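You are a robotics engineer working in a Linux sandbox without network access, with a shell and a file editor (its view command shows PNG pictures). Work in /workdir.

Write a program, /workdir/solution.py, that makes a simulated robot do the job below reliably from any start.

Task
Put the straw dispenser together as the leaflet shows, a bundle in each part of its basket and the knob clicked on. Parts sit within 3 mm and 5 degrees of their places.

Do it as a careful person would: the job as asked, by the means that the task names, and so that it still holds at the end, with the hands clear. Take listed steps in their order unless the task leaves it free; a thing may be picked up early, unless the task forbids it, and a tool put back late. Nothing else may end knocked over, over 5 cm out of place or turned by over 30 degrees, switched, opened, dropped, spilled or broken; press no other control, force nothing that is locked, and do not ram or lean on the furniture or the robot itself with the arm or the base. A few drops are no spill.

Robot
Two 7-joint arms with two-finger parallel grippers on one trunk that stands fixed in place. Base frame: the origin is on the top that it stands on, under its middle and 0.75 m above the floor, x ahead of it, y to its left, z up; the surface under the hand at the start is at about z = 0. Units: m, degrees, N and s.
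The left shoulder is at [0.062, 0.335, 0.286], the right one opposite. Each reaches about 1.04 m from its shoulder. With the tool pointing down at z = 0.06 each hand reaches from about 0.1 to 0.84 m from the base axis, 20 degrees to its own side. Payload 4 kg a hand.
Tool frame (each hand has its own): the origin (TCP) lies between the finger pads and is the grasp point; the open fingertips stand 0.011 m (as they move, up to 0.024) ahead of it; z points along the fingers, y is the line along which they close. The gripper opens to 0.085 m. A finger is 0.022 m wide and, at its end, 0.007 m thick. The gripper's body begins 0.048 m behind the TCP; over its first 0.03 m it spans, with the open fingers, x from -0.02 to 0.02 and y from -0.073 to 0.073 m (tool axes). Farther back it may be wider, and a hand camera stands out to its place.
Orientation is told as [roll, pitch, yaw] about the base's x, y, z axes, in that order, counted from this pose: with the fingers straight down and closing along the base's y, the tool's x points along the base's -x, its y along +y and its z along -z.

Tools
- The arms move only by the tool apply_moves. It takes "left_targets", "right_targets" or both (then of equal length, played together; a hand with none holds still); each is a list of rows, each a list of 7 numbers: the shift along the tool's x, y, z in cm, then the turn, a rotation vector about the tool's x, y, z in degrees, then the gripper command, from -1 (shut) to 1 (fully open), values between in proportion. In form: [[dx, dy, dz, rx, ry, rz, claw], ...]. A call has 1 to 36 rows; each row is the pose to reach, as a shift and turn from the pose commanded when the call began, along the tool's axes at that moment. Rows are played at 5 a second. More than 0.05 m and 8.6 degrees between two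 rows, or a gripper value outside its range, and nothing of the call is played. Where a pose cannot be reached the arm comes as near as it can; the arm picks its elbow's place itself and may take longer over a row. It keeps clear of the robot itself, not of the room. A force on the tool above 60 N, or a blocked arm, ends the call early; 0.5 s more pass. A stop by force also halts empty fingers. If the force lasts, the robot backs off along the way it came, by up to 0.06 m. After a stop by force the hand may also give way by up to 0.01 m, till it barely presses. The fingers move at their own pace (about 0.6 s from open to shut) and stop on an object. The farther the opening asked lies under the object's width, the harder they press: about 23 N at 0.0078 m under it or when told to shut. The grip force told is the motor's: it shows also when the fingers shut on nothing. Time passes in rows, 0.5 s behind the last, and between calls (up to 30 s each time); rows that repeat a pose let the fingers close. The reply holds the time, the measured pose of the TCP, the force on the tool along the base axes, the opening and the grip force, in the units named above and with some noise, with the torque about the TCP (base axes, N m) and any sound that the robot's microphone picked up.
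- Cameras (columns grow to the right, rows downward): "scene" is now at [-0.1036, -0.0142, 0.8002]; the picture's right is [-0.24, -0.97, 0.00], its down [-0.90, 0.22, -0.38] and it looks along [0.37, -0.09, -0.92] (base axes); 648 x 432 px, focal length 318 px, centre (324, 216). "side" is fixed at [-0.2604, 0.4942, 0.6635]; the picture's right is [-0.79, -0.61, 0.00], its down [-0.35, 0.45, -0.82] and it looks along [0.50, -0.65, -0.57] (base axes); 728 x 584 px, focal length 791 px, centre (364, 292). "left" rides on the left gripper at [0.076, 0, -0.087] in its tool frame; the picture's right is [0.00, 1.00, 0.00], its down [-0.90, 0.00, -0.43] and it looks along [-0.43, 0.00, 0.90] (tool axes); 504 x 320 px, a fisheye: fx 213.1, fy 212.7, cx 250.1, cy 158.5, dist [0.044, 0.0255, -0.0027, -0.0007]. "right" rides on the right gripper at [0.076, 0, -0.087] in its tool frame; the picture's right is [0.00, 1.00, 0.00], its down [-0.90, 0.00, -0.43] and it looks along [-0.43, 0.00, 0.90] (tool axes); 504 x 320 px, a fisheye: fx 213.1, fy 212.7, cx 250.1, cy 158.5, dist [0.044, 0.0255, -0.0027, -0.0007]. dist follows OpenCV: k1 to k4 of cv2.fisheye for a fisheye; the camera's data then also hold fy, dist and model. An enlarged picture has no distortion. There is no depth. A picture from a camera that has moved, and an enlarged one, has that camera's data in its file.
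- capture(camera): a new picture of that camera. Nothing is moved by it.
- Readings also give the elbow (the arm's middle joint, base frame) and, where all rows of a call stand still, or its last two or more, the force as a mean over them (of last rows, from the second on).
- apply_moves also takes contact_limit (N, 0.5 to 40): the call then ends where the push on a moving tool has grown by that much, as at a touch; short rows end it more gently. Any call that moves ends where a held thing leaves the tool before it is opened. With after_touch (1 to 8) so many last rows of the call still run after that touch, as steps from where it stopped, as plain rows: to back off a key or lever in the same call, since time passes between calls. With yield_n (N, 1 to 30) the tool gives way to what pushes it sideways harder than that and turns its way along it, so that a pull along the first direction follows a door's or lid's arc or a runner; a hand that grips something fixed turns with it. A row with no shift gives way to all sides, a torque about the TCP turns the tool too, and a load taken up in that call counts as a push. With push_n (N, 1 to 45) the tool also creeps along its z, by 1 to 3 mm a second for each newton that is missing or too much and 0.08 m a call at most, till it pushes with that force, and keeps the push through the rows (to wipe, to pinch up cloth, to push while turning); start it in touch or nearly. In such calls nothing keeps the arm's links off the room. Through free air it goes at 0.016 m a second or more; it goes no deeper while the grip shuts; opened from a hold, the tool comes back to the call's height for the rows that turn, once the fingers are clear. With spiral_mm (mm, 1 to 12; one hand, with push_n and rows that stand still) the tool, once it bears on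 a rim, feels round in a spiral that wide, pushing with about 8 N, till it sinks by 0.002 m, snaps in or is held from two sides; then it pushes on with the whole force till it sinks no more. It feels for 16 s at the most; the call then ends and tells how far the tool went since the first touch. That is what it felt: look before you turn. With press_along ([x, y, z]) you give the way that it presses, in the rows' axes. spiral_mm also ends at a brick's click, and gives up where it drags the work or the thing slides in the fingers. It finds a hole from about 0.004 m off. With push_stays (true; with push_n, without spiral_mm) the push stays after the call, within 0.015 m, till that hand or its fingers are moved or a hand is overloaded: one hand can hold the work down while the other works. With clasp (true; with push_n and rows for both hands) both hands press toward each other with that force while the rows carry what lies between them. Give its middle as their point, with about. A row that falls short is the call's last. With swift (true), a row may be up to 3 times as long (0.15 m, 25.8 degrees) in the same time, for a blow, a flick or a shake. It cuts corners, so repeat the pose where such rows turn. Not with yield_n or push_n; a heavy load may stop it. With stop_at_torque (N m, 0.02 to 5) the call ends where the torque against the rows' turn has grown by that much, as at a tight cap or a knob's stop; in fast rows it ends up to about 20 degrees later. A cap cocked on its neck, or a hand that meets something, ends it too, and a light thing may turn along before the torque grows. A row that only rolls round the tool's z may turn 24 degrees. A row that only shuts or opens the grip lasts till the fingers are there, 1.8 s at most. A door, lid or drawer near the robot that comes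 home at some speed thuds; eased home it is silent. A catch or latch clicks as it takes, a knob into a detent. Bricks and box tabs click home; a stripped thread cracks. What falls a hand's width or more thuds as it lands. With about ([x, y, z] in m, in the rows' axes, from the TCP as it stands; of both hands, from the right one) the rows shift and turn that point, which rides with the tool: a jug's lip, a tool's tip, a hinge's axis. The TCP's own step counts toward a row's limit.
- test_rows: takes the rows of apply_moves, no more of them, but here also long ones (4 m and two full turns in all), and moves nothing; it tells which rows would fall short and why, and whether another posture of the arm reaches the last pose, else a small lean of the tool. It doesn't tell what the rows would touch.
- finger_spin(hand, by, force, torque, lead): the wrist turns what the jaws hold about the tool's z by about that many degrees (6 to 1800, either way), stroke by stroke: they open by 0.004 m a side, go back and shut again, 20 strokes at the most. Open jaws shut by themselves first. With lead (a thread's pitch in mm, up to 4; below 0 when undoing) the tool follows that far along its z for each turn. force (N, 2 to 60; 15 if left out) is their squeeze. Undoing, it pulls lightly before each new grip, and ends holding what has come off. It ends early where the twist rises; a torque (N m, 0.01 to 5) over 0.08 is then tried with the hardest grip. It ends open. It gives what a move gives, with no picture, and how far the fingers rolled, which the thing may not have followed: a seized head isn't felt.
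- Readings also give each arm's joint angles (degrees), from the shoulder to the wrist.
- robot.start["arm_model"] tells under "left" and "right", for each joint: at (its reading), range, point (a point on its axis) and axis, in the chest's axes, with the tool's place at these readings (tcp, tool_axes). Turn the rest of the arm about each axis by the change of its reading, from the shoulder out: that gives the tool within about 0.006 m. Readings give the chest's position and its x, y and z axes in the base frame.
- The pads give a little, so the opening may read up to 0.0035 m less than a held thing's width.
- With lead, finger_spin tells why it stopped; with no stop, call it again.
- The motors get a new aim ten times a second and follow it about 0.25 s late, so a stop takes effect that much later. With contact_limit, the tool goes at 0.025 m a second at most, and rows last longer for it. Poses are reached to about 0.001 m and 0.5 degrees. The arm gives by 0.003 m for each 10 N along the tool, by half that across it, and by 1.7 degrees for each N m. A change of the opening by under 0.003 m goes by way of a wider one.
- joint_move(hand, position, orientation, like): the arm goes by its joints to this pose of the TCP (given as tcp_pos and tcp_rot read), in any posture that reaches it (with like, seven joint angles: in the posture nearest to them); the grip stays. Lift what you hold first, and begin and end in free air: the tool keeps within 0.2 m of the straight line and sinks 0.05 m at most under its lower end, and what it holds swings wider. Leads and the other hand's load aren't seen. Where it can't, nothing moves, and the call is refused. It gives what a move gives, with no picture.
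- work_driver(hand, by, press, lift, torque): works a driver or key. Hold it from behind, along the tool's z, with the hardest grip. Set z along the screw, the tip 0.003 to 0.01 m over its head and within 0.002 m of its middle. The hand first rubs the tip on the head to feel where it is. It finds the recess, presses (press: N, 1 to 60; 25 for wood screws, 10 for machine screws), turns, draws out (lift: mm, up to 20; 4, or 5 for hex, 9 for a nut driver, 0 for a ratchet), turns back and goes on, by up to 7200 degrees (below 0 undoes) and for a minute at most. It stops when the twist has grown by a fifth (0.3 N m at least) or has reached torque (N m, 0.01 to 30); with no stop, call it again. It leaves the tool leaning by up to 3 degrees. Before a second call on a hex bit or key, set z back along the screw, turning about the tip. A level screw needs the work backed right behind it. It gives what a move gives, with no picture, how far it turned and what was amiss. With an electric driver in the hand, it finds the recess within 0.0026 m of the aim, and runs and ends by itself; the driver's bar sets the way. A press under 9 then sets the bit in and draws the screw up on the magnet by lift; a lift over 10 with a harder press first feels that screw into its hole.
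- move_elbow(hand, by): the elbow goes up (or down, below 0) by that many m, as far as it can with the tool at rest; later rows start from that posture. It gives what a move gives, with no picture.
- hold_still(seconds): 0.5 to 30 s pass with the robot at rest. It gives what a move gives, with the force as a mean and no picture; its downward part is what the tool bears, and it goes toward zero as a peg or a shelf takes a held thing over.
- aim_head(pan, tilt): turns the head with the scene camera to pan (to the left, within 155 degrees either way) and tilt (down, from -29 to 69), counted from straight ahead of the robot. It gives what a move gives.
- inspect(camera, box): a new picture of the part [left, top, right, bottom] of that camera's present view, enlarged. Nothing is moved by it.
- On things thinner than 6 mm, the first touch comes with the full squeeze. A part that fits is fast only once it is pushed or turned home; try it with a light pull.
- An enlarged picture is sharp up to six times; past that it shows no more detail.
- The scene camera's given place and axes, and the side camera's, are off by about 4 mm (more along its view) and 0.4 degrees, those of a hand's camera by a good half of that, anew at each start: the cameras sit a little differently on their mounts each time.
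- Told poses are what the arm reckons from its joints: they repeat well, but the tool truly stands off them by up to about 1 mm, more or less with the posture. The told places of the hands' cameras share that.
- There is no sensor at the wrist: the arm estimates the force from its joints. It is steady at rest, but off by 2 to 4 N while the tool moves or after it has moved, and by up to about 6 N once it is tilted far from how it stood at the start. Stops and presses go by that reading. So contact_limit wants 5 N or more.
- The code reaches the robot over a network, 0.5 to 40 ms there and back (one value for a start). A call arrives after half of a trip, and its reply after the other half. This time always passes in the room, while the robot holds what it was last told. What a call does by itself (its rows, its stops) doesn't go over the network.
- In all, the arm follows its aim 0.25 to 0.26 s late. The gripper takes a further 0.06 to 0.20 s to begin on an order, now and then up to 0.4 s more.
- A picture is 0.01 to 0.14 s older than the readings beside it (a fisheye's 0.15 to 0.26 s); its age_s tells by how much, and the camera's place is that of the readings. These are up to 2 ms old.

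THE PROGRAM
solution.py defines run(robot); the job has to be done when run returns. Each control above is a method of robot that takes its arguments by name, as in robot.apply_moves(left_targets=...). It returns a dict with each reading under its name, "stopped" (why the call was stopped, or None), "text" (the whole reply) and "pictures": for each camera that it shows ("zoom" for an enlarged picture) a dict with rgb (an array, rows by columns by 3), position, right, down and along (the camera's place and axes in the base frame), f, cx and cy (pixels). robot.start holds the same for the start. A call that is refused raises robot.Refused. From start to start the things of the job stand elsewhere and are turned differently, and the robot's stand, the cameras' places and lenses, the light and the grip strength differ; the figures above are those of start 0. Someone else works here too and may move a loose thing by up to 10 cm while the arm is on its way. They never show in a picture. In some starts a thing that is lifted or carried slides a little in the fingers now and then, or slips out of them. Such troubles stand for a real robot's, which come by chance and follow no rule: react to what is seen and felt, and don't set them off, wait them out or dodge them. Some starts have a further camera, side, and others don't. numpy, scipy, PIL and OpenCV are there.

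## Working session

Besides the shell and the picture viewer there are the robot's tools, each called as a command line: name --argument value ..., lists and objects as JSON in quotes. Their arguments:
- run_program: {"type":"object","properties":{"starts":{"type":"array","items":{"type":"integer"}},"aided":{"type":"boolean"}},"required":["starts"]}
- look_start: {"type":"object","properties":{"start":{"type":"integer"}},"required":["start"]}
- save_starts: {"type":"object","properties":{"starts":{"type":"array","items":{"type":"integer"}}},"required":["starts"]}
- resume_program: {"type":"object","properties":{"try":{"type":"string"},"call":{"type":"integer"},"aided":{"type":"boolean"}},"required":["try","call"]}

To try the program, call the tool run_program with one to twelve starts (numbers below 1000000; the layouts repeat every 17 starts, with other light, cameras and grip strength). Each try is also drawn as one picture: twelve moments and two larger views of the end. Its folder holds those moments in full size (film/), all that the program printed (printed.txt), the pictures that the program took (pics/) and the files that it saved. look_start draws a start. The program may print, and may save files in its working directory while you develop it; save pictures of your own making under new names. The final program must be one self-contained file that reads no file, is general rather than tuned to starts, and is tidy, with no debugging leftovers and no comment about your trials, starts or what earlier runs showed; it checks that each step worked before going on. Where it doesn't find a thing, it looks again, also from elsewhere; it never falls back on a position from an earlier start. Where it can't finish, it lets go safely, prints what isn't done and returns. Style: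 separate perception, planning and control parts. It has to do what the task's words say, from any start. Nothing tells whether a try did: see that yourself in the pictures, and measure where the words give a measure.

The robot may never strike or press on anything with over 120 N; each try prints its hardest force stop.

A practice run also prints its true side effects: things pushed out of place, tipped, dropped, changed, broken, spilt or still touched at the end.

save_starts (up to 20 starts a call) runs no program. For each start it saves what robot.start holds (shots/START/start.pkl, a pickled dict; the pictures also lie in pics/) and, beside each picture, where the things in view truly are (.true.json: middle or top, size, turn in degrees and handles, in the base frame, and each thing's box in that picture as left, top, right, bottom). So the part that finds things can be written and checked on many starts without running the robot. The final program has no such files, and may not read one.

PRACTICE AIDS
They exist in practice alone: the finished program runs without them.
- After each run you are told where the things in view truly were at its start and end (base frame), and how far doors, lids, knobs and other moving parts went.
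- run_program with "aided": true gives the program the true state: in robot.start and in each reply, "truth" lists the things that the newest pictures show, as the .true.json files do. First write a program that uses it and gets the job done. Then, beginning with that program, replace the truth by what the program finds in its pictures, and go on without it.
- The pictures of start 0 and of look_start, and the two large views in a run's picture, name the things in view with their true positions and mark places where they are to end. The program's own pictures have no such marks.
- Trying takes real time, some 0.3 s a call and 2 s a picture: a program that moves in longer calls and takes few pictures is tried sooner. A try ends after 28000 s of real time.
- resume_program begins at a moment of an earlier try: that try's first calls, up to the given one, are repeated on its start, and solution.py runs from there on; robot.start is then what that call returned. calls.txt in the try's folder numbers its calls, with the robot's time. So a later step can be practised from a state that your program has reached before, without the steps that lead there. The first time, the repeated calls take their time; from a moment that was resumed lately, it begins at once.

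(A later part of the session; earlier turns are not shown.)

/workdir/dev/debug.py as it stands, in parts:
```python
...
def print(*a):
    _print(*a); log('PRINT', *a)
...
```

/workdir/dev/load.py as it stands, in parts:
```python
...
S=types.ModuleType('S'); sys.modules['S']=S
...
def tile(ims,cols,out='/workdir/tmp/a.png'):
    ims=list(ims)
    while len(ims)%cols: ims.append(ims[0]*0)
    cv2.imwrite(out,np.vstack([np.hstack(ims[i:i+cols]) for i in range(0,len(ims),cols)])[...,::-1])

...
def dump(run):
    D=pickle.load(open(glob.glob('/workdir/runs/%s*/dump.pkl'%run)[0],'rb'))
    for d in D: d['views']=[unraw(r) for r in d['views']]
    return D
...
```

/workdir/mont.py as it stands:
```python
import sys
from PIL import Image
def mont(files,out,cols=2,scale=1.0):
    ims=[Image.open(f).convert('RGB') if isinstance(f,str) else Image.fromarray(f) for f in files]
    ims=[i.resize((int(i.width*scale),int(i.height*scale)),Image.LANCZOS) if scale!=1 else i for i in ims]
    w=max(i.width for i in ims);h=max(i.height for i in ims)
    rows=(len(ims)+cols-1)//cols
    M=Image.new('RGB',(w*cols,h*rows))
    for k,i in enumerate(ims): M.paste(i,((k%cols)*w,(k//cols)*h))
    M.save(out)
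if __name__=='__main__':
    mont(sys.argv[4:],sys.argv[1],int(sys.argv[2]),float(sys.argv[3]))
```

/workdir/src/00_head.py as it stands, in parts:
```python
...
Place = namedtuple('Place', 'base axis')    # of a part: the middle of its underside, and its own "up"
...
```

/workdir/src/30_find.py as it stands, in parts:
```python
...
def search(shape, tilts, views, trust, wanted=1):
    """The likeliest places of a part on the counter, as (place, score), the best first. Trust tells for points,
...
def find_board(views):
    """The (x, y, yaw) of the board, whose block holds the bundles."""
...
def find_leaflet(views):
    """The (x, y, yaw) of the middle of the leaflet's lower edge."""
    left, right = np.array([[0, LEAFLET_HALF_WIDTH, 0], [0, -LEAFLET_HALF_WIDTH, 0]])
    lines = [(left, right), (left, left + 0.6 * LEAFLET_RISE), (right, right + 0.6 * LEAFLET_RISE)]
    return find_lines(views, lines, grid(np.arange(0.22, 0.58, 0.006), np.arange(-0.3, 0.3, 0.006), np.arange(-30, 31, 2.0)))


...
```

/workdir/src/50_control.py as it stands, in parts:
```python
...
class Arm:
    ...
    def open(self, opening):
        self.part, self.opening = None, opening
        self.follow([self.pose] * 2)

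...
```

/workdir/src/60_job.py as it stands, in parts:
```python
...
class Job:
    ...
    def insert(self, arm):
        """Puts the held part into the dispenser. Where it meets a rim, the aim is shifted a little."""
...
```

run_program --starts '[4,9]' --aided true

```text
start 4: the program ran to its end; ended at 1220 s after 722 calls; force stops 0; side effects: none; picture: runs/020_start4/film.png
truly, at the start (base frame, m): dispenser foot middle [0.276, -0.185, 0.011], turned 168.0 degrees; clear straw jar middle [0.39, -0.114, 0.059], turned 91.0 degrees; lift basket middle [0.296, 0.126, 0.084], turned -146.0 degrees; straw bundle middle [0.357, 0.242, 0.059], turned -90.0 degrees; straw bundle middle [0.358, 0.19, 0.059], turned -90.0 degrees; straw bundle middle [0.358, 0.138, 0.059], turned -90.0 degrees; domed lid middle [0.164, 0.317, 0.011], turned -169.0 degrees; lift knob middle [0.225, 0.217, 0.02], turned 28.0 degrees; straw board middle [0.31, 0.141, 0.02], turned -90.0 degrees; straw dispenser leaflet middle [0.55, 0.0, 0.133], turned -90.0 degrees; napkin box base middle [0.503, 0.34, 0.007], turned -94.0 degrees; napkin box middle [0.658, 0.304, 0.03], turned -101.0 degrees; standing paper napkin middle [0.349, -0.34, 0.09], its own corners [[0.348, -0.308, 0.04], [0.353, -0.372, 0.04], [0.355, -0.382, 0.138], [0.342, -0.298, 0.138]], 8% lying open; full napkin box middle [0.35, -0.34, 0.035], turned -82.0 degrees; boxed napkin stack middle [0.35, -0.34, 0.022]; salt shaker middle [0.57, -0.3, 0.044], turned -90.0 degrees
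truly, at the end (base frame, m): dispenser foot middle [0.276, -0.185, 0.011], turned 168.0 degrees; clear straw jar middle [0.276, -0.185, 0.067], turned 78.0 degrees; lift basket middle [0.275, -0.184, 0.088], turned 178.0 degrees; straw bundle middle [0.263, -0.19, 0.066], turned -105.0 degrees; straw bundle middle [0.278, -0.171, 0.066], turned 161.0 degrees; straw bundle middle [0.286, -0.191, 0.066], turned -60.0 degrees; domed lid middle [0.357, -0.068, 0.028], turned 169.0 degrees; lift knob middle [0.225, 0.217, 0.02], turned 28.0 degrees; standing paper napkin middle [0.349, -0.34, 0.09], its own corners [[0.348, -0.308, 0.04], [0.353, -0.372, 0.04], [0.355, -0.382, 0.138], [0.342, -0.298, 0.138]], 8% lying open; napkin wrapper middle [0.288, 0.638, 0.019]; napkin stack middle [0.285, 0.646, 0.017]; open paper napkin middle [0.34, -0.58, 0.001], its own corners [[0.243, -0.468, 0.0], [0.228, -0.677, 0.0], [0.437, -0.692, 0.0], [0.452, -0.483, 0.0]], 100% lying open; spray bottle trigger middle [0.602, -0.695, 0.225], turned to -0.0 degrees (shut 0.0, open 20.0); full napkin box middle [0.35, -0.34, 0.035], turned -82.0 degrees
truly, parts that move: spray bottle trigger turns from 0 (shut) to 20 (open) degrees: -0 at the start, -0 to -0 on the way, -0 at the end
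jar: the jar slipped out of the fingers.
basket: the basket slipped out of the fingers.
bundle 2: the bundle 2 slipped out of the fingers.
bundle 3: the bundle 3 slipped out of the fingers.
lid: the lid slipped out of the fingers.
lid: it is not where it was seen.
lid: it is not where it was seen.
lid: it is not where it was seen.
lid: it is not where it was seen.
lid: it is not where it was seen.
lid: it is not where it was seen.
Not done: lid, knob.

start 9: the program ran to its end; ended at 1224 s after 680 calls; force stops 0; side effects: none; picture: runs/020_start9/film.png
truly, at the start (base frame, m): dispenser foot middle [0.308, -0.122, 0.011], turned 92.0 degrees; clear straw jar middle [0.282, 0.242, 0.067], turned 44.0 degrees; lift basket middle [0.337, 0.353, 0.076], turned -109.0 degrees; straw bundle middle [0.358, 0.265, 0.059], turned -90.0 degrees; straw bundle middle [0.358, 0.213, 0.059], turned -90.0 degrees; straw bundle middle [0.358, 0.161, 0.059], turned -90.0 degrees; domed lid middle [0.356, -0.019, 0.011], turned -2.0 degrees; lift knob middle [0.214, -0.121, 0.012], turned 157.0 degrees; straw dispenser leaflet middle [0.532, 0.029, 0.133], turned -86.0 degrees; standing paper napkin middle [0.349, -0.34, 0.09], its own corners [[0.348, -0.308, 0.04], [0.353, -0.372, 0.04], [0.355, -0.382, 0.138], [0.342, -0.298, 0.138]], 8% lying open; straw board middle [0.31, 0.165, 0.02], turned -90.0 degrees; salt shaker middle [0.57, -0.3, 0.044], turned -90.0 degrees; full napkin box middle [0.35, -0.34, 0.035], turned -82.0 degrees; napkin box base middle [0.498, 0.389, 0.007], turned -97.0 degrees; boxed napkin stack middle [0.35, -0.34, 0.022]; full napkin box base middle [0.35, -0.34, 0.007], turned -82.0 degrees
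truly, at the end (base frame, m): dispenser foot middle [0.308, -0.122, 0.011], turned 92.0 degrees; clear straw jar middle [0.308, -0.121, 0.067], turned 11.0 degrees; lift basket middle [0.307, -0.12, 0.088], turned -165.0 degrees; straw bundle middle [0.321, -0.12, 0.066], turned -90.0 degrees; straw bundle middle [0.428, 0.033, 0.008], turned 4.0 degrees; straw bundle middle [0.299, -0.129, 0.066], turned -1.0 degrees; domed lid middle [0.356, -0.019, 0.011], turned -2.0 degrees; lift knob middle [0.214, -0.121, 0.012], turned 157.0 degrees; standing paper napkin middle [0.349, -0.34, 0.09], its own corners [[0.348, -0.308, 0.04], [0.353, -0.372, 0.04], [0.355, -0.382, 0.138], [0.342, -0.298, 0.138]], 8% lying open; napkin wrapper middle [0.288, 0.638, 0.019]; napkin stack middle [0.285, 0.646, 0.017]; open paper napkin middle [0.34, -0.58, 0.001], its own corners [[0.243, -0.468, 0.0], [0.228, -0.677, 0.0], [0.437, -0.692, 0.0], [0.452, -0.483, 0.0]], 100% lying open; spray bottle trigger middle [0.602, -0.695, 0.225], turned to -0.0 degrees (shut 0.0, open 20.0); full napkin box middle [0.35, -0.34, 0.035], turned -82.0 degrees
truly, parts that move: spray bottle trigger turns from 0 (shut) to 20 (open) degrees: -0 at the start, -0 to -0 on the way, -0 at the end
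jar: the jar slipped out of the fingers.
basket: the basket slipped out of the fingers.
bundle 1: the right arm did not get where it should (out of reach).
bundle 2: the bundle 2 slipped out of the fingers.
bundle 2: no hand can take it where it is.
bundle 3: no hand can take it where it is.
bundle 3: no hand can take it where it is.
bundle 3: it has been moved.
bundle 3: no hand can take it where it is.
bundle 3: the foot is not to be seen.
bundle 3: no hand can take it where it is.
bundle 3: no hand can take it where it is.
Not done: bundle 3, lid, knob.
```

```bash
cd /workdir && grep -n -A200 "lid slipped" runs/020_start4/log.txt | grep -E "PRINT|survey lid|stuck|pin |CHECK|INJ" | cut -c1-170 | head -40; grep -B12 "lid slipped" runs/020_start4/log.txt | cut -c1-170; echo; grep -E -A500 "basket slipped" runs/020_start9/log.txt | grep -E "PRINT|plan |survey bundle|stuck|CHECK|INJ|test|REFUS|ELBOW|pick" | cut -c1-210 | head -70
```

```text
198: 835 492 168 1495 PRINT lid: the lid slipped out of the fingers.
206- 881 524 176 1568 survey lid [-77.4 -387.7 13.0] tilt 163.3 (err [-434.4 -319.7 -15.0] tilt 90) 0.22
208- 902 533 177 1596 pin lid [-76.9 -388.5 -20.2] tilt 0.0 (err [-433.9 -320.5 -48.2] tilt 90) 0.14 2
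209- 902 533 177 1596 PRINT lid: it is not where it was seen.
215- 955 563 184 1675 survey lid [532.5 -451.2 22.4] tilt 35.6 (err [175.5 -383.2 -5.6] tilt 90) 0.39
217- 970 570 185 1689 pin lid [564.4 -429.6 20.1] tilt 83.2 (err [207.4 -361.6 -7.9] tilt 90) 0.13 2
218- 970 570 185 1689 PRINT lid: it is not where it was seen.
224-1004 595 193 1748 survey lid [-77.6 430.7 8.3] tilt 167.1 (err [-434.6 498.7 -19.7] tilt 90) 0.22
228-1032 606 196 1773 pin lid [-80.7 434.1 4.1] tilt 1.8 (err [-437.7 502.1 -23.9] tilt 90) 0.08 2
229-1032 606 196 1773 PRINT lid: it is not where it was seen.
235-1073 634 204 1834 survey lid [467.3 304.6 7.7] tilt 175.3 (err [110.3 372.6 -20.3] tilt 90) 0.21
238-1090 641 204 1857 pin lid [466.3 309.1 5.8] tilt 152.8 (err [109.3 377.1 -22.2] tilt 90) 0.12 2
239-1090 641 204 1857 PRINT lid: it is not where it was seen.
248-1141 673 214 1933 survey lid [533.6 -452.7 23.2] tilt 41.7 (err [176.6 -384.7 -4.8] tilt 90) 0.37
250-1159 680 214 1955 pin lid [540.4 -454.7 20.7] tilt 67.7 (err [183.4 -386.7 -7.3] tilt 90) 0.32 2
251-1159 680 214 1955 PRINT lid: it is not where it was seen.
257-1193 706 222 2015 survey lid [247.0 251.6 22.3] tilt 37.1 (err [-110.0 319.6 -5.7] tilt 90) 0.20
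260-1210 714 223 2031 pin lid [243.2 253.9 20.9] tilt 48.5 (err [-113.8 321.9 -7.1] tilt 90) 0.17 2
261-1210 714 223 2031 PRINT lid: it is not where it was seen.
263-1220 718 223 2040 PRINT Not done: lid, knob.
 778 462 165 1412 ends [-0.4 0.2 -0.1] 0.53
 778 462 165 1412 CHECK bundle 3 True
 785 464 165 1424     joint l [270.2 500.5 400.0] F [-1.5, -0.5, -1.9] w 27.6 q [-34, -6, 5, 95, 0, 91, -14] 
 803 474 166 1454 pin lid [163.6 317.7 11.2] tilt 0.0 (err [-0.4 0.7 0.2] tilt 0) 0.80 2
 803 475 167 1457    test right hand would fall short: row 3, 4, 5, 6, 7 (row 3: the arm would meet the other arm; short by 0.004 m and 3.0 degrees; another posture of th
 803 476 167 1459 plan lid right staged tilt 15 twist 81 slant 15 cost 0.00 to [364.5 -90.0 26.8]
 814 479 167 1468     apply r [182.8 313.1 111.9] F [0.8, -1.1, 0.7] w 74.0 q [69, 58, -9, 51, -8, 72, -86] 
 816 480 167 1469     apply r [182.6 312.4 84.7] F [-0.7, -0.3, 1.0] w 74.0 q [69, 60, -9, 53, -8, 69, -85] 
 817 482 168 1471 pick lid [163.1 318.0 11.0] tilt 0.0 (err [-0.9 1.0 -0.0] tilt 0) 0.65 moved [-0.5 0.3 0.1]
 822 484 168 1476     apply r [167.7 317.2 26.0] F [-0.4, 0.1, 1.0] w 74.0 q [70, 64, -9, 54, -8, 63, -85] 
 826 488 168 1482 grip lid 56.0
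 832 492 168 1493 INJECTED drop at [349.6 -58.8 84.2]
 835 492 168 1495 PRINT lid: the lid slipped out of the fingers.

 297 158 158  589 PRINT basket: the basket slipped out of the fingers.
 337 186 201  700 stuck basket [306.7 -119.4 88.6] tilt 0.2 (err [-0.3 1.6 0.6] tilt 0) 0.49
 337 186 204  703 survey bundle [356.5 264.7 59.5] tilt 0.9 (err [-1.5 -0.3 0.5] tilt 0) 0.40
 337 186 204  703 survey bundle [356.7 161.6 60.7] tilt 1.4 (err [-1.3 0.6 1.7] tilt 0) 0.38
 337 186 204  703 survey bundle [356.8 212.8 59.9] tilt 0.8 (err [-1.2 -0.2 0.9] tilt 0) 0.36
 374 195 204  756 CHECK basket True
 411 221 210  838 survey bundle [356.4 264.7 59.5] tilt 0.9 (err [-1.6 -0.3 0.5] tilt 0) 0.40
 411 221 210  838 survey bundle [356.7 161.5 60.4] tilt 1.1 (err [-1.3 0.5 1.4] tilt 0) 0.39
 411 221 210  838 survey bundle [356.9 212.7 59.7] tilt 0.8 (err [-1.1 -0.3 0.7] tilt 0) 0.36
 422 228 213  863 plan bundle 1 right direct tilt 0 twist 4 slant 0 cost 0.00 to [304.8 -107.8 152.4]
 435 236 214  882 pick bundle [357.4 266.8 59.0] tilt 0.0 (err [-0.6 1.8 0.0] tilt 0) 0.50 moved [0.3 0.2 0.0]
 447 246 214  904 PRINT bundle 1: the right arm did not get where it should (out of reach).
 505 284 219 1008 survey bundle [268.8 87.7 61.2] tilt 0.1 (err [-1.2 0.7 2.2] tilt 0) 0.54
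 505 284 219 1008 survey bundle [357.4 212.7 59.9] tilt 1.8 (err [-0.6 -0.3 0.9] tilt 0) 0.38
 505 284 219 1008 survey bundle [356.8 161.6 60.8] tilt 1.4 (err [-1.2 0.6 1.8] tilt 0) 0.37
 516 292 221 1029 plan bundle 1 right direct tilt 0 twist 79 slant 0 cost 0.00 to [303.9 -106.5 152.4]
 529 300 221 1049 pick bundle [269.4 89.2 59.0] tilt 0.0 (err [-0.6 2.2 0.0] tilt 0) 0.64 moved [-0.2 0.8 0.0]
 564 324 222 1107 CHECK bundle 1 True
 570 331 224 1120 plan bundle 2 right direct tilt 0 twist 17 slant 0 cost 0.00 to [304.1 -107.0 152.4]
 575 335 224 1125 pick bundle [357.9 214.7 59.0] tilt 0.0 (err [-0.1 1.7 0.0] tilt 0) 0.52 moved [0.6 0.1 0.0]
 588 345 224 1148 INJECTED drop at [340.2 112.3 324.5]
 591 345 224 1150 PRINT bundle 2: the bundle 2 slipped out of the fingers.
 631 373 229 1230 survey bundle [424.9 34.8 11.0] tilt 88.6 (err [-3.1 1.8 3.0] tilt 90) 0.59
 631 373 229 1230 survey bundle [356.7 161.7 60.6] tilt 1.6 (err [-1.3 0.7 1.6] tilt 0) 0.39
 642 380 247 1268 PRINT bundle 2: no hand can take it where it is.
 711 411 258 1386 survey bundle [357.1 162.6 57.2] tilt 0.1 (err [-0.9 1.6 -1.8] tilt 0) 0.31
 711 411 258 1386 survey bundle [426.6 35.0 6.2] tilt 90.3 (err [-1.4 2.0 -1.8] tilt 90) 0.50
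 725 418 260 1409 plan bundle 2 right direct tilt 0 twist 89 slant 0 cost 0.00 to [304.1 -107.0 152.4]
 736 425 260 1424 pick bundle [357.9 162.2 59.0] tilt 0.0 (err [-0.1 1.2 0.0] tilt 0) 0.50 moved [0.4 -0.8 0.0]
 772 449 261 1488 CHECK bundle 2 True
 777 455 278 1513 PRINT bundle 3: no hand can take it where it is.
 846 486 284 1619 survey bundle [426.6 35.1 6.1] tilt 90.5 (err [-1.4 2.1 -1.9] tilt 90) 0.48
 857 492 296 1647 PRINT bundle 3: no hand can take it where it is.
 904 519 302 1723 survey bundle [420.8 96.7 9.1] tilt 89.8 (err [-7.2 63.7 1.1] tilt 90) 0.22
 940 529 319 1773 plan bundle 3 left direct tilt 36 twist -17 slant 45 cost 1.32 to [304.7 -89.4 153.2]
 962 540 320 1793 pick bundle [423.5 98.1 2.1] tilt 70.5 (err [-4.5 65.1 -5.9] tilt 90) 0.12 moved [-0.1 1.0 0.6]
 962 540 320 1793 PRINT bundle 3: it has been moved.
1006 570 326 1862 survey bundle [424.9 34.6 11.0] tilt 88.8 (err [-3.1 1.6 3.0] tilt 90) 0.59
1018 577 339 1890 PRINT bundle 3: no hand can take it where it is.
1081 606 342 1970 PRINT bundle 3: the foot is not to be seen.
1120 632 349 2031 survey bundle [429.9 -28.4 10.7] tilt 91.7 (err [1.9 -61.4 2.7] tilt 90) 0.25
1131 638 364 2056 PRINT bundle 3: no hand can take it where it is.
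1188 667 370 2137 survey bundle [424.9 34.6 11.1] tilt 88.5 (err [-3.1 1.6 3.1] tilt 90) 0.58
1199 673 386 2167 PRINT bundle 3: no hand can take it where it is.
1224 677 386 2182 PRINT Not done: bundle 3, lid, knob.
1224 677 386 2182 END {'joint_move': (32, 163), 'apply_moves': (347, 1122), 'aim_head': (1, 1), 'hold_still': (14, 18), 'capture': (14, 16), 'inspect': (202, 248), 'move_elbow': (13, 33), 'test_rows': (54, 169)
```

View /workdir/runs/020_start9/film.png

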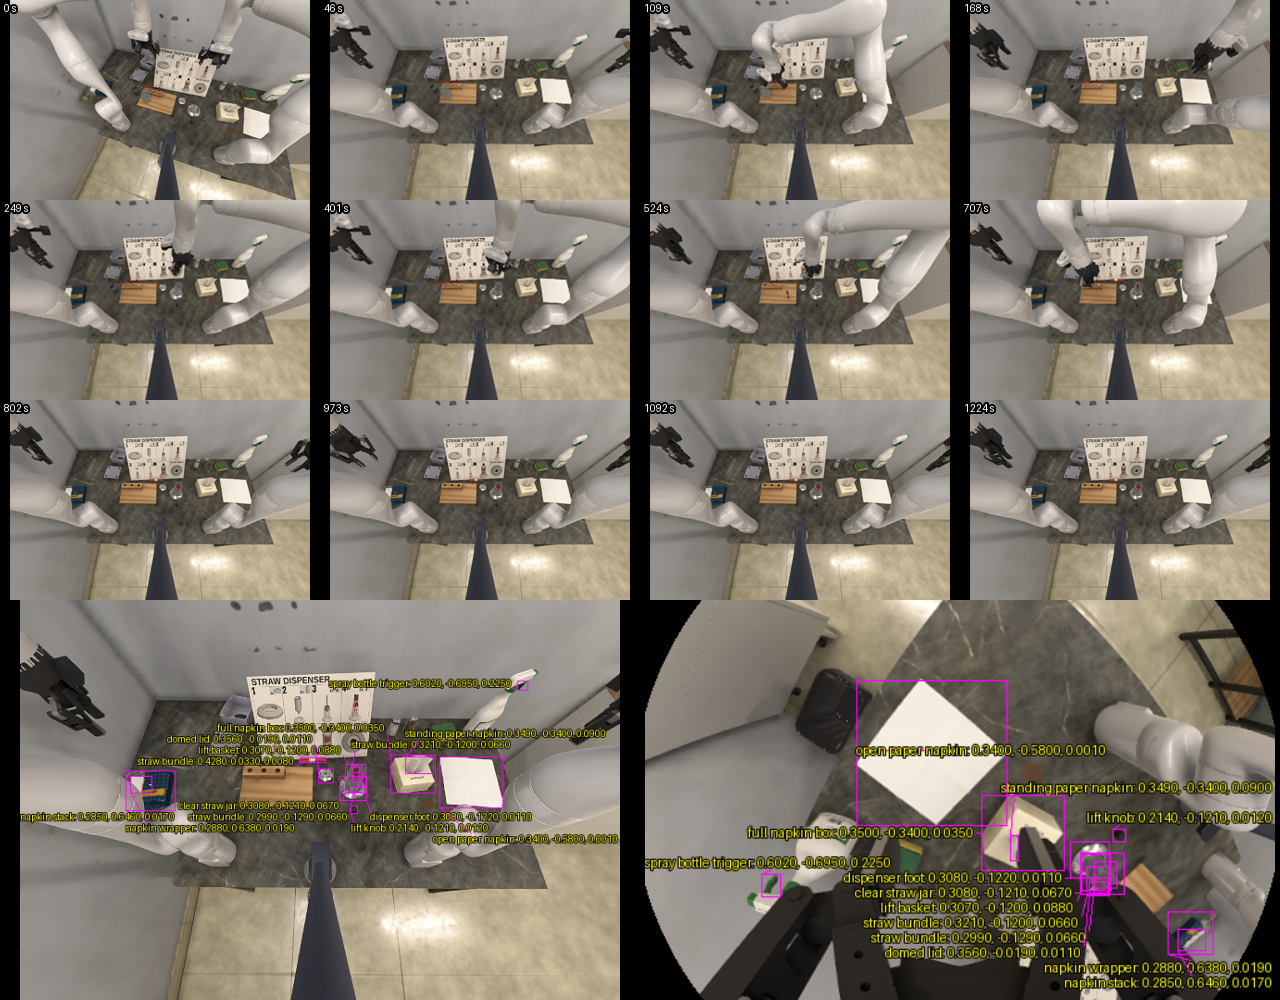

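```bash
cd /workdir && for d in runs/0*; do [ -f $d/log.txt ] && grep -H -B3 "slipped out" $d/log.txt | grep -v INJ | grep -E "left the|leaves|slid|slip" | grep -v PRINT | cut -c1-200; done | head -20; grep -c "slipped" runs/0*/printed.txt | grep -v ":0" | tr '\n' ' '; echo; grep -B8 "did not get where" runs/020_start9/log.txt | cut -c1-200; grep -A8 "did not get where" runs/020_start9/log.txt | cut -c1-200; grep -B3 -A3 "foot is not" runs/020_start9/log.txt | cut -c1-200
```

```text
runs/016_start20/log.txt- 329 182  55  614     apply l [398.9 -111.7 257.8] F [1.7, -0.3, -0.4] w 0.0 q [33, 42, -41, 63, 26, 83, 50] heard: thud stopped in row 17 (left hand): the held thing left the
runs/016_start31/log.txt- 292 169  51  532     apply l [340.1 -163.6 298.7] F [-0.9, -1.5, -0.2] w 0.0 q [49, 40, -26, 54, 16, 89, -8] heard: thud stopped in row 14 (left hand): the held thing left th
runs/016_start31/log.txt- 377 220  61  692     apply l [321.5 -41.5 200.1] F [0.4, -0.2, -2.1] w 0.0 q [47, 26, -12, 94, 6, 61, -16] heard: thud stopped in row 5 (left hand): the held thing left the t
runs/016_start34/log.txt- 573 340  92  985     apply r [254.2 -140.1 161.3] F [1.0, 1.7, 0.6] w 0.0 q [3, 17, -48, 125, 15, 49, -47] stopped in row 8 (right hand): the held thing left the tool; the co
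runs/020_start4/log.txt- 645 388 144 1176     apply r [297.1 -75.6 324.3] F [-1.4, -1.1, 1.1] w 0.0 q [-2, 11, -59, 96, 10, 77, 8] heard: thud stopped in row 8 (right hand): the held thing left the to
runs/016_start20/printed.txt:1 runs/016_start31/printed.txt:2 runs/016_start34/printed.txt:1 runs/018_start31/printed.txt:1 runs/019_start10/printed.txt:1 runs/019_start13/printed.txt:3 runs/019_start2/printed.txt:5 runs/019_start4/printed.txt:3 runs/019_start5/printed.txt:3 runs/019_start9/printed.txt:1 runs/020_start4/printed.txt:5 runs/020_start9/printed.txt:3 
 428 231 213  870 sight_dispenser rim [307.5 -119.0 124.5] tilt 0.0 (err [-0.5 2.0 57.5] tilt 0) 0.73 moved [-0.1 -0.1 -0.5]
 428 231 213  870 dividers 46 0.61 [45.0]
 434 234 213  879     apply r [357.5 266.7 182.7] F [-1.4, 0.9, 1.0] w 34.1 q [51, 63, -50, 36, 43, 92, -18] 
 435 236 214  882 pick bundle [357.4 266.8 59.0] tilt 0.0 (err [-0.6 1.8 0.0] tilt 0) 0.50 moved [0.3 0.2 0.0]
 439 238 214  888     apply r [357.6 266.7 122.6] F [-1.4, 0.9, 2.9] w 34.1 q [50, 66, -50, 42, 45, 85, -21] 
 443 242 214  894 grip bundle 1 16.4
 445 244 214  900 held bundle [356.9 266.8 118.6] tilt 0.1 (err [-0.1 1.8 -0.4] tilt 0) 0.52 moved [-0.4 -0.2 0.7] 0.0
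 447 246 214  904     apply r [356.9 265.6 285.5] F [-1.4, 1.7, 1.0] w 16.4 q [63, 66, -45, 1, 45, 114, -4] right hand out of reach, approached as far as the arm can: row 5 (row 5: joint 4 at its en
 447 246 214  904 PRINT bundle 1: the right arm did not get where it should (out of reach).
 447 246 214  904 PRINT bundle 1: the right arm did not get where it should (out of reach).
 453 249 214  919     elbow by 0.05 [0.2101, -0.1621, 0.6412] [50, 33, -21, 94, 13, 56, -15] 
 453 250 214  920 held bundle [272.2 92.6 98.3] tilt 2.1 (err [1.2 3.6 4.3] tilt 0) 0.59 moved [0.4 0.1 -5.2] 2.2
 457 252 214  928     apply r [268.6 87.4 123.3] F [-0.6, 1.7, 3.4] w 16.4 q [50, 34, -20, 99, 15, 48, -17] stopped in row 9 (right hand): touch; the commanded pose now lies on the row's line, as fa
 470 258 214  946     joint r [249.8 -579.7 399.9] F [-0.7, 1.5, 0.5] w 49.1 q [-44, 0, 9, 90, 0, 90, -10] 
 488 274 214  977     joint l [269.9 500.3 400.1] F [1.3, -0.5, 1.9] w 0.0 q [-40, -6, -1, 95, 0, 91, -80] 
 502 282 215  999     elbow by 0.07 [0.1191, -0.3492, 0.702] [-9, 9, -67, 98, 9, 78, 41] 
 505 284 219 1008 survey foot [307.4 -119.6 11.0] tilt 0.0 (err [-0.6 2.4 0.0] tilt 0) 0.47
 505 284 219 1008 survey jar [307.4 -119.6 67.0] tilt 0.0 (err [-0.6 1.4 0.0] tilt 0) 0.33
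1018 577 339 1890 PRINT bundle 3: no hand can take it where it is.
1038 579 339 1909     joint r [249.6 -579.9 400.6] F [-0.7, 1.0, 0.3] w 27.9 q [-43, 0, 10, 90, 0, 91, 86] 
1062 596 339 1940     joint l [269.4 500.4 400.2] F [0.6, 1.2, 1.0] w 48.8 q [-34, -6, 5, 95, 0, 91, -89] 
1081 606 342 1970 PRINT bundle 3: the foot is not to be seen.
1091 608 342 1979     joint r [250.2 -579.7 400.0] F [1.0, 0.5, 0.3] w 27.9 q [-41, 0, 12, 90, 0, 91, -90] 
1107 624 342 2008     joint l [270.1 500.0 400.1] F [0.5, -0.2, 0.1] w 48.8 q [-38, -6, 1, 95, 0, 91, 91] 
1120 632 349 2031 survey foot [307.9 -120.0 11.0] tilt 0.0 (err [-0.1 2.0 0.0] tilt 0) 0.38
```

```bash
cd /workdir && cat > tmp/t21.py <<'EOF'
import sys; sys.path.insert(0,'/workdir/dev')
from load import *
D=dump('020_start9'); SV=[d for d in D if d['tag']=='survey']; print([d['call'] for d in SV])
for k in (0,5):
    V=SV[k]['views']; print(k,S.find_leaflet(V),S.find_board(V))
d=[d for d in D if d['tag']=='pin' and d['call']>373][0]; print(d['call'],d['place'],d['score'])
pl=S.Place(*d['place'])
ims=[cv2.resize(v.rgb,(420,420)) for v in d['views']]
k=[i for i,s in enumerate(SV) if s['call']>590][0]; V=SV[k]['views']; print(SV[k]['call'],len(V))
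ims.append(cv2.resize(V[0].rgb,(420,420)))
tile(ims,3)
print(S.search(S.FOOT,(),V,lambda P:np.ones(P.shape[:-1])))
EOF
python3 tmp/t21.py
```

```text
[41, 95, 130, 186, 221, 284, 373, 411, 486, 519, 570, 632, 667]
0 [0.44 0.03 3.75] [0.31 0.17 0.16]
5 [0.44 0.03 3.77] [0.31 0.17 0.15]
380 (array([0.42, 0.09, 0.01]), array([ 0.06, -1.  ,  0.  ])) 0.8085339963436127
632 7
[(Place(base=array([ 0.31, -0.12,  0.  ]), axis=array([-0.01, -0.02,  1.  ])), np.float64(0.390327125787735))]
```

View /workdir/tmp/a.png

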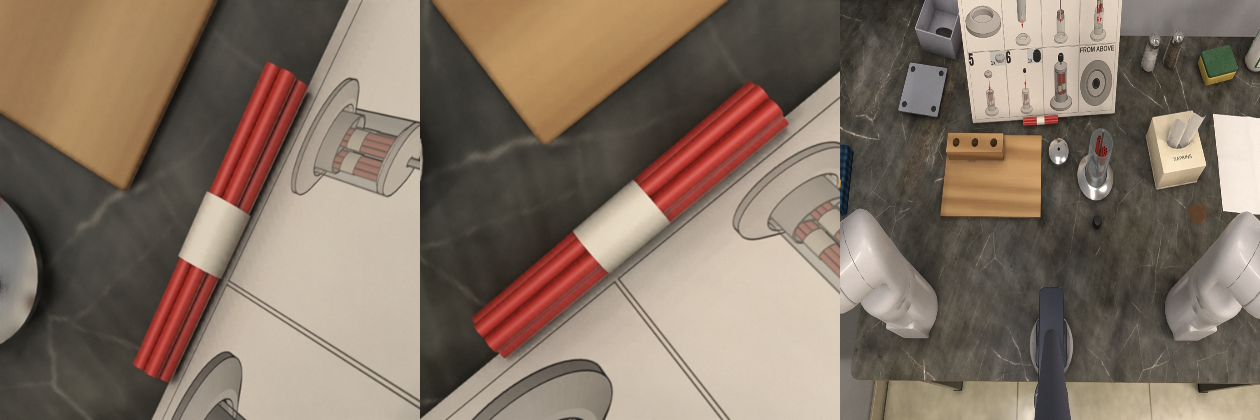

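```bash
cd /workdir && python3 - <<'EOF'
import json,glob
for s in (9,4):
    T=json.load(open(glob.glob('shots/%d/pics/*scene*.true.json'%s)[0]))
    T=T if isinstance(T,list) else T.get('things',T)
    for t in T:
        if 'leaflet' in t['name'] or 'board' in t['name']: print(t)
EOF
python3 - <<'EOF'
import sys; sys.path.insert(0,'/workdir/dev')
from load import *
np.set_printoptions(precision=4)
D=dump('020_start9'); SV=[d for d in D if d['tag']=='survey']
print(S.find_leaflet(SV[0]['views']))
d=[d for d in D if d['tag']=='pin' and d['call']>373][0]; print(d['place'])
EOF
```

```text
{'name': 'straw dispenser leaflet', 'centre': [0.532, 0.029, 0.133], 'size': [0.42, 0.193, 0.265], 'yaw': -86.0, 'tilt': 0, 'foot_top_z': [0.0, 0.265], 'box': [310, 103, 448, 210]}
{'name': 'straw board', 'centre': [0.31, 0.165, 0.02], 'size': [0.27, 0.17, 0.04], 'yaw': -90.0, 'tilt': 0, 'foot_top_z': [0.0, 0.04], 'box': [274, 188, 360, 249]}
{'name': 'straw board', 'centre': [0.31, 0.141, 0.02], 'size': [0.27, 0.17, 0.04], 'yaw': -90.0, 'tilt': 0, 'foot_top_z': [0.0, 0.04], 'box': [300, 184, 396, 259]}
{'name': 'straw dispenser leaflet', 'centre': [0.55, 0.0, 0.133], 'size': [0.42, 0.193, 0.265], 'yaw': -90.0, 'tilt': 0, 'foot_top_z': [0.0, 0.265], 'box': [347, 90, 524, 226]}
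[0.436  0.0282 3.7532]
(array([0.4242, 0.0862, 0.0078]), array([ 0.0647, -0.9979,  0.0006]))
```

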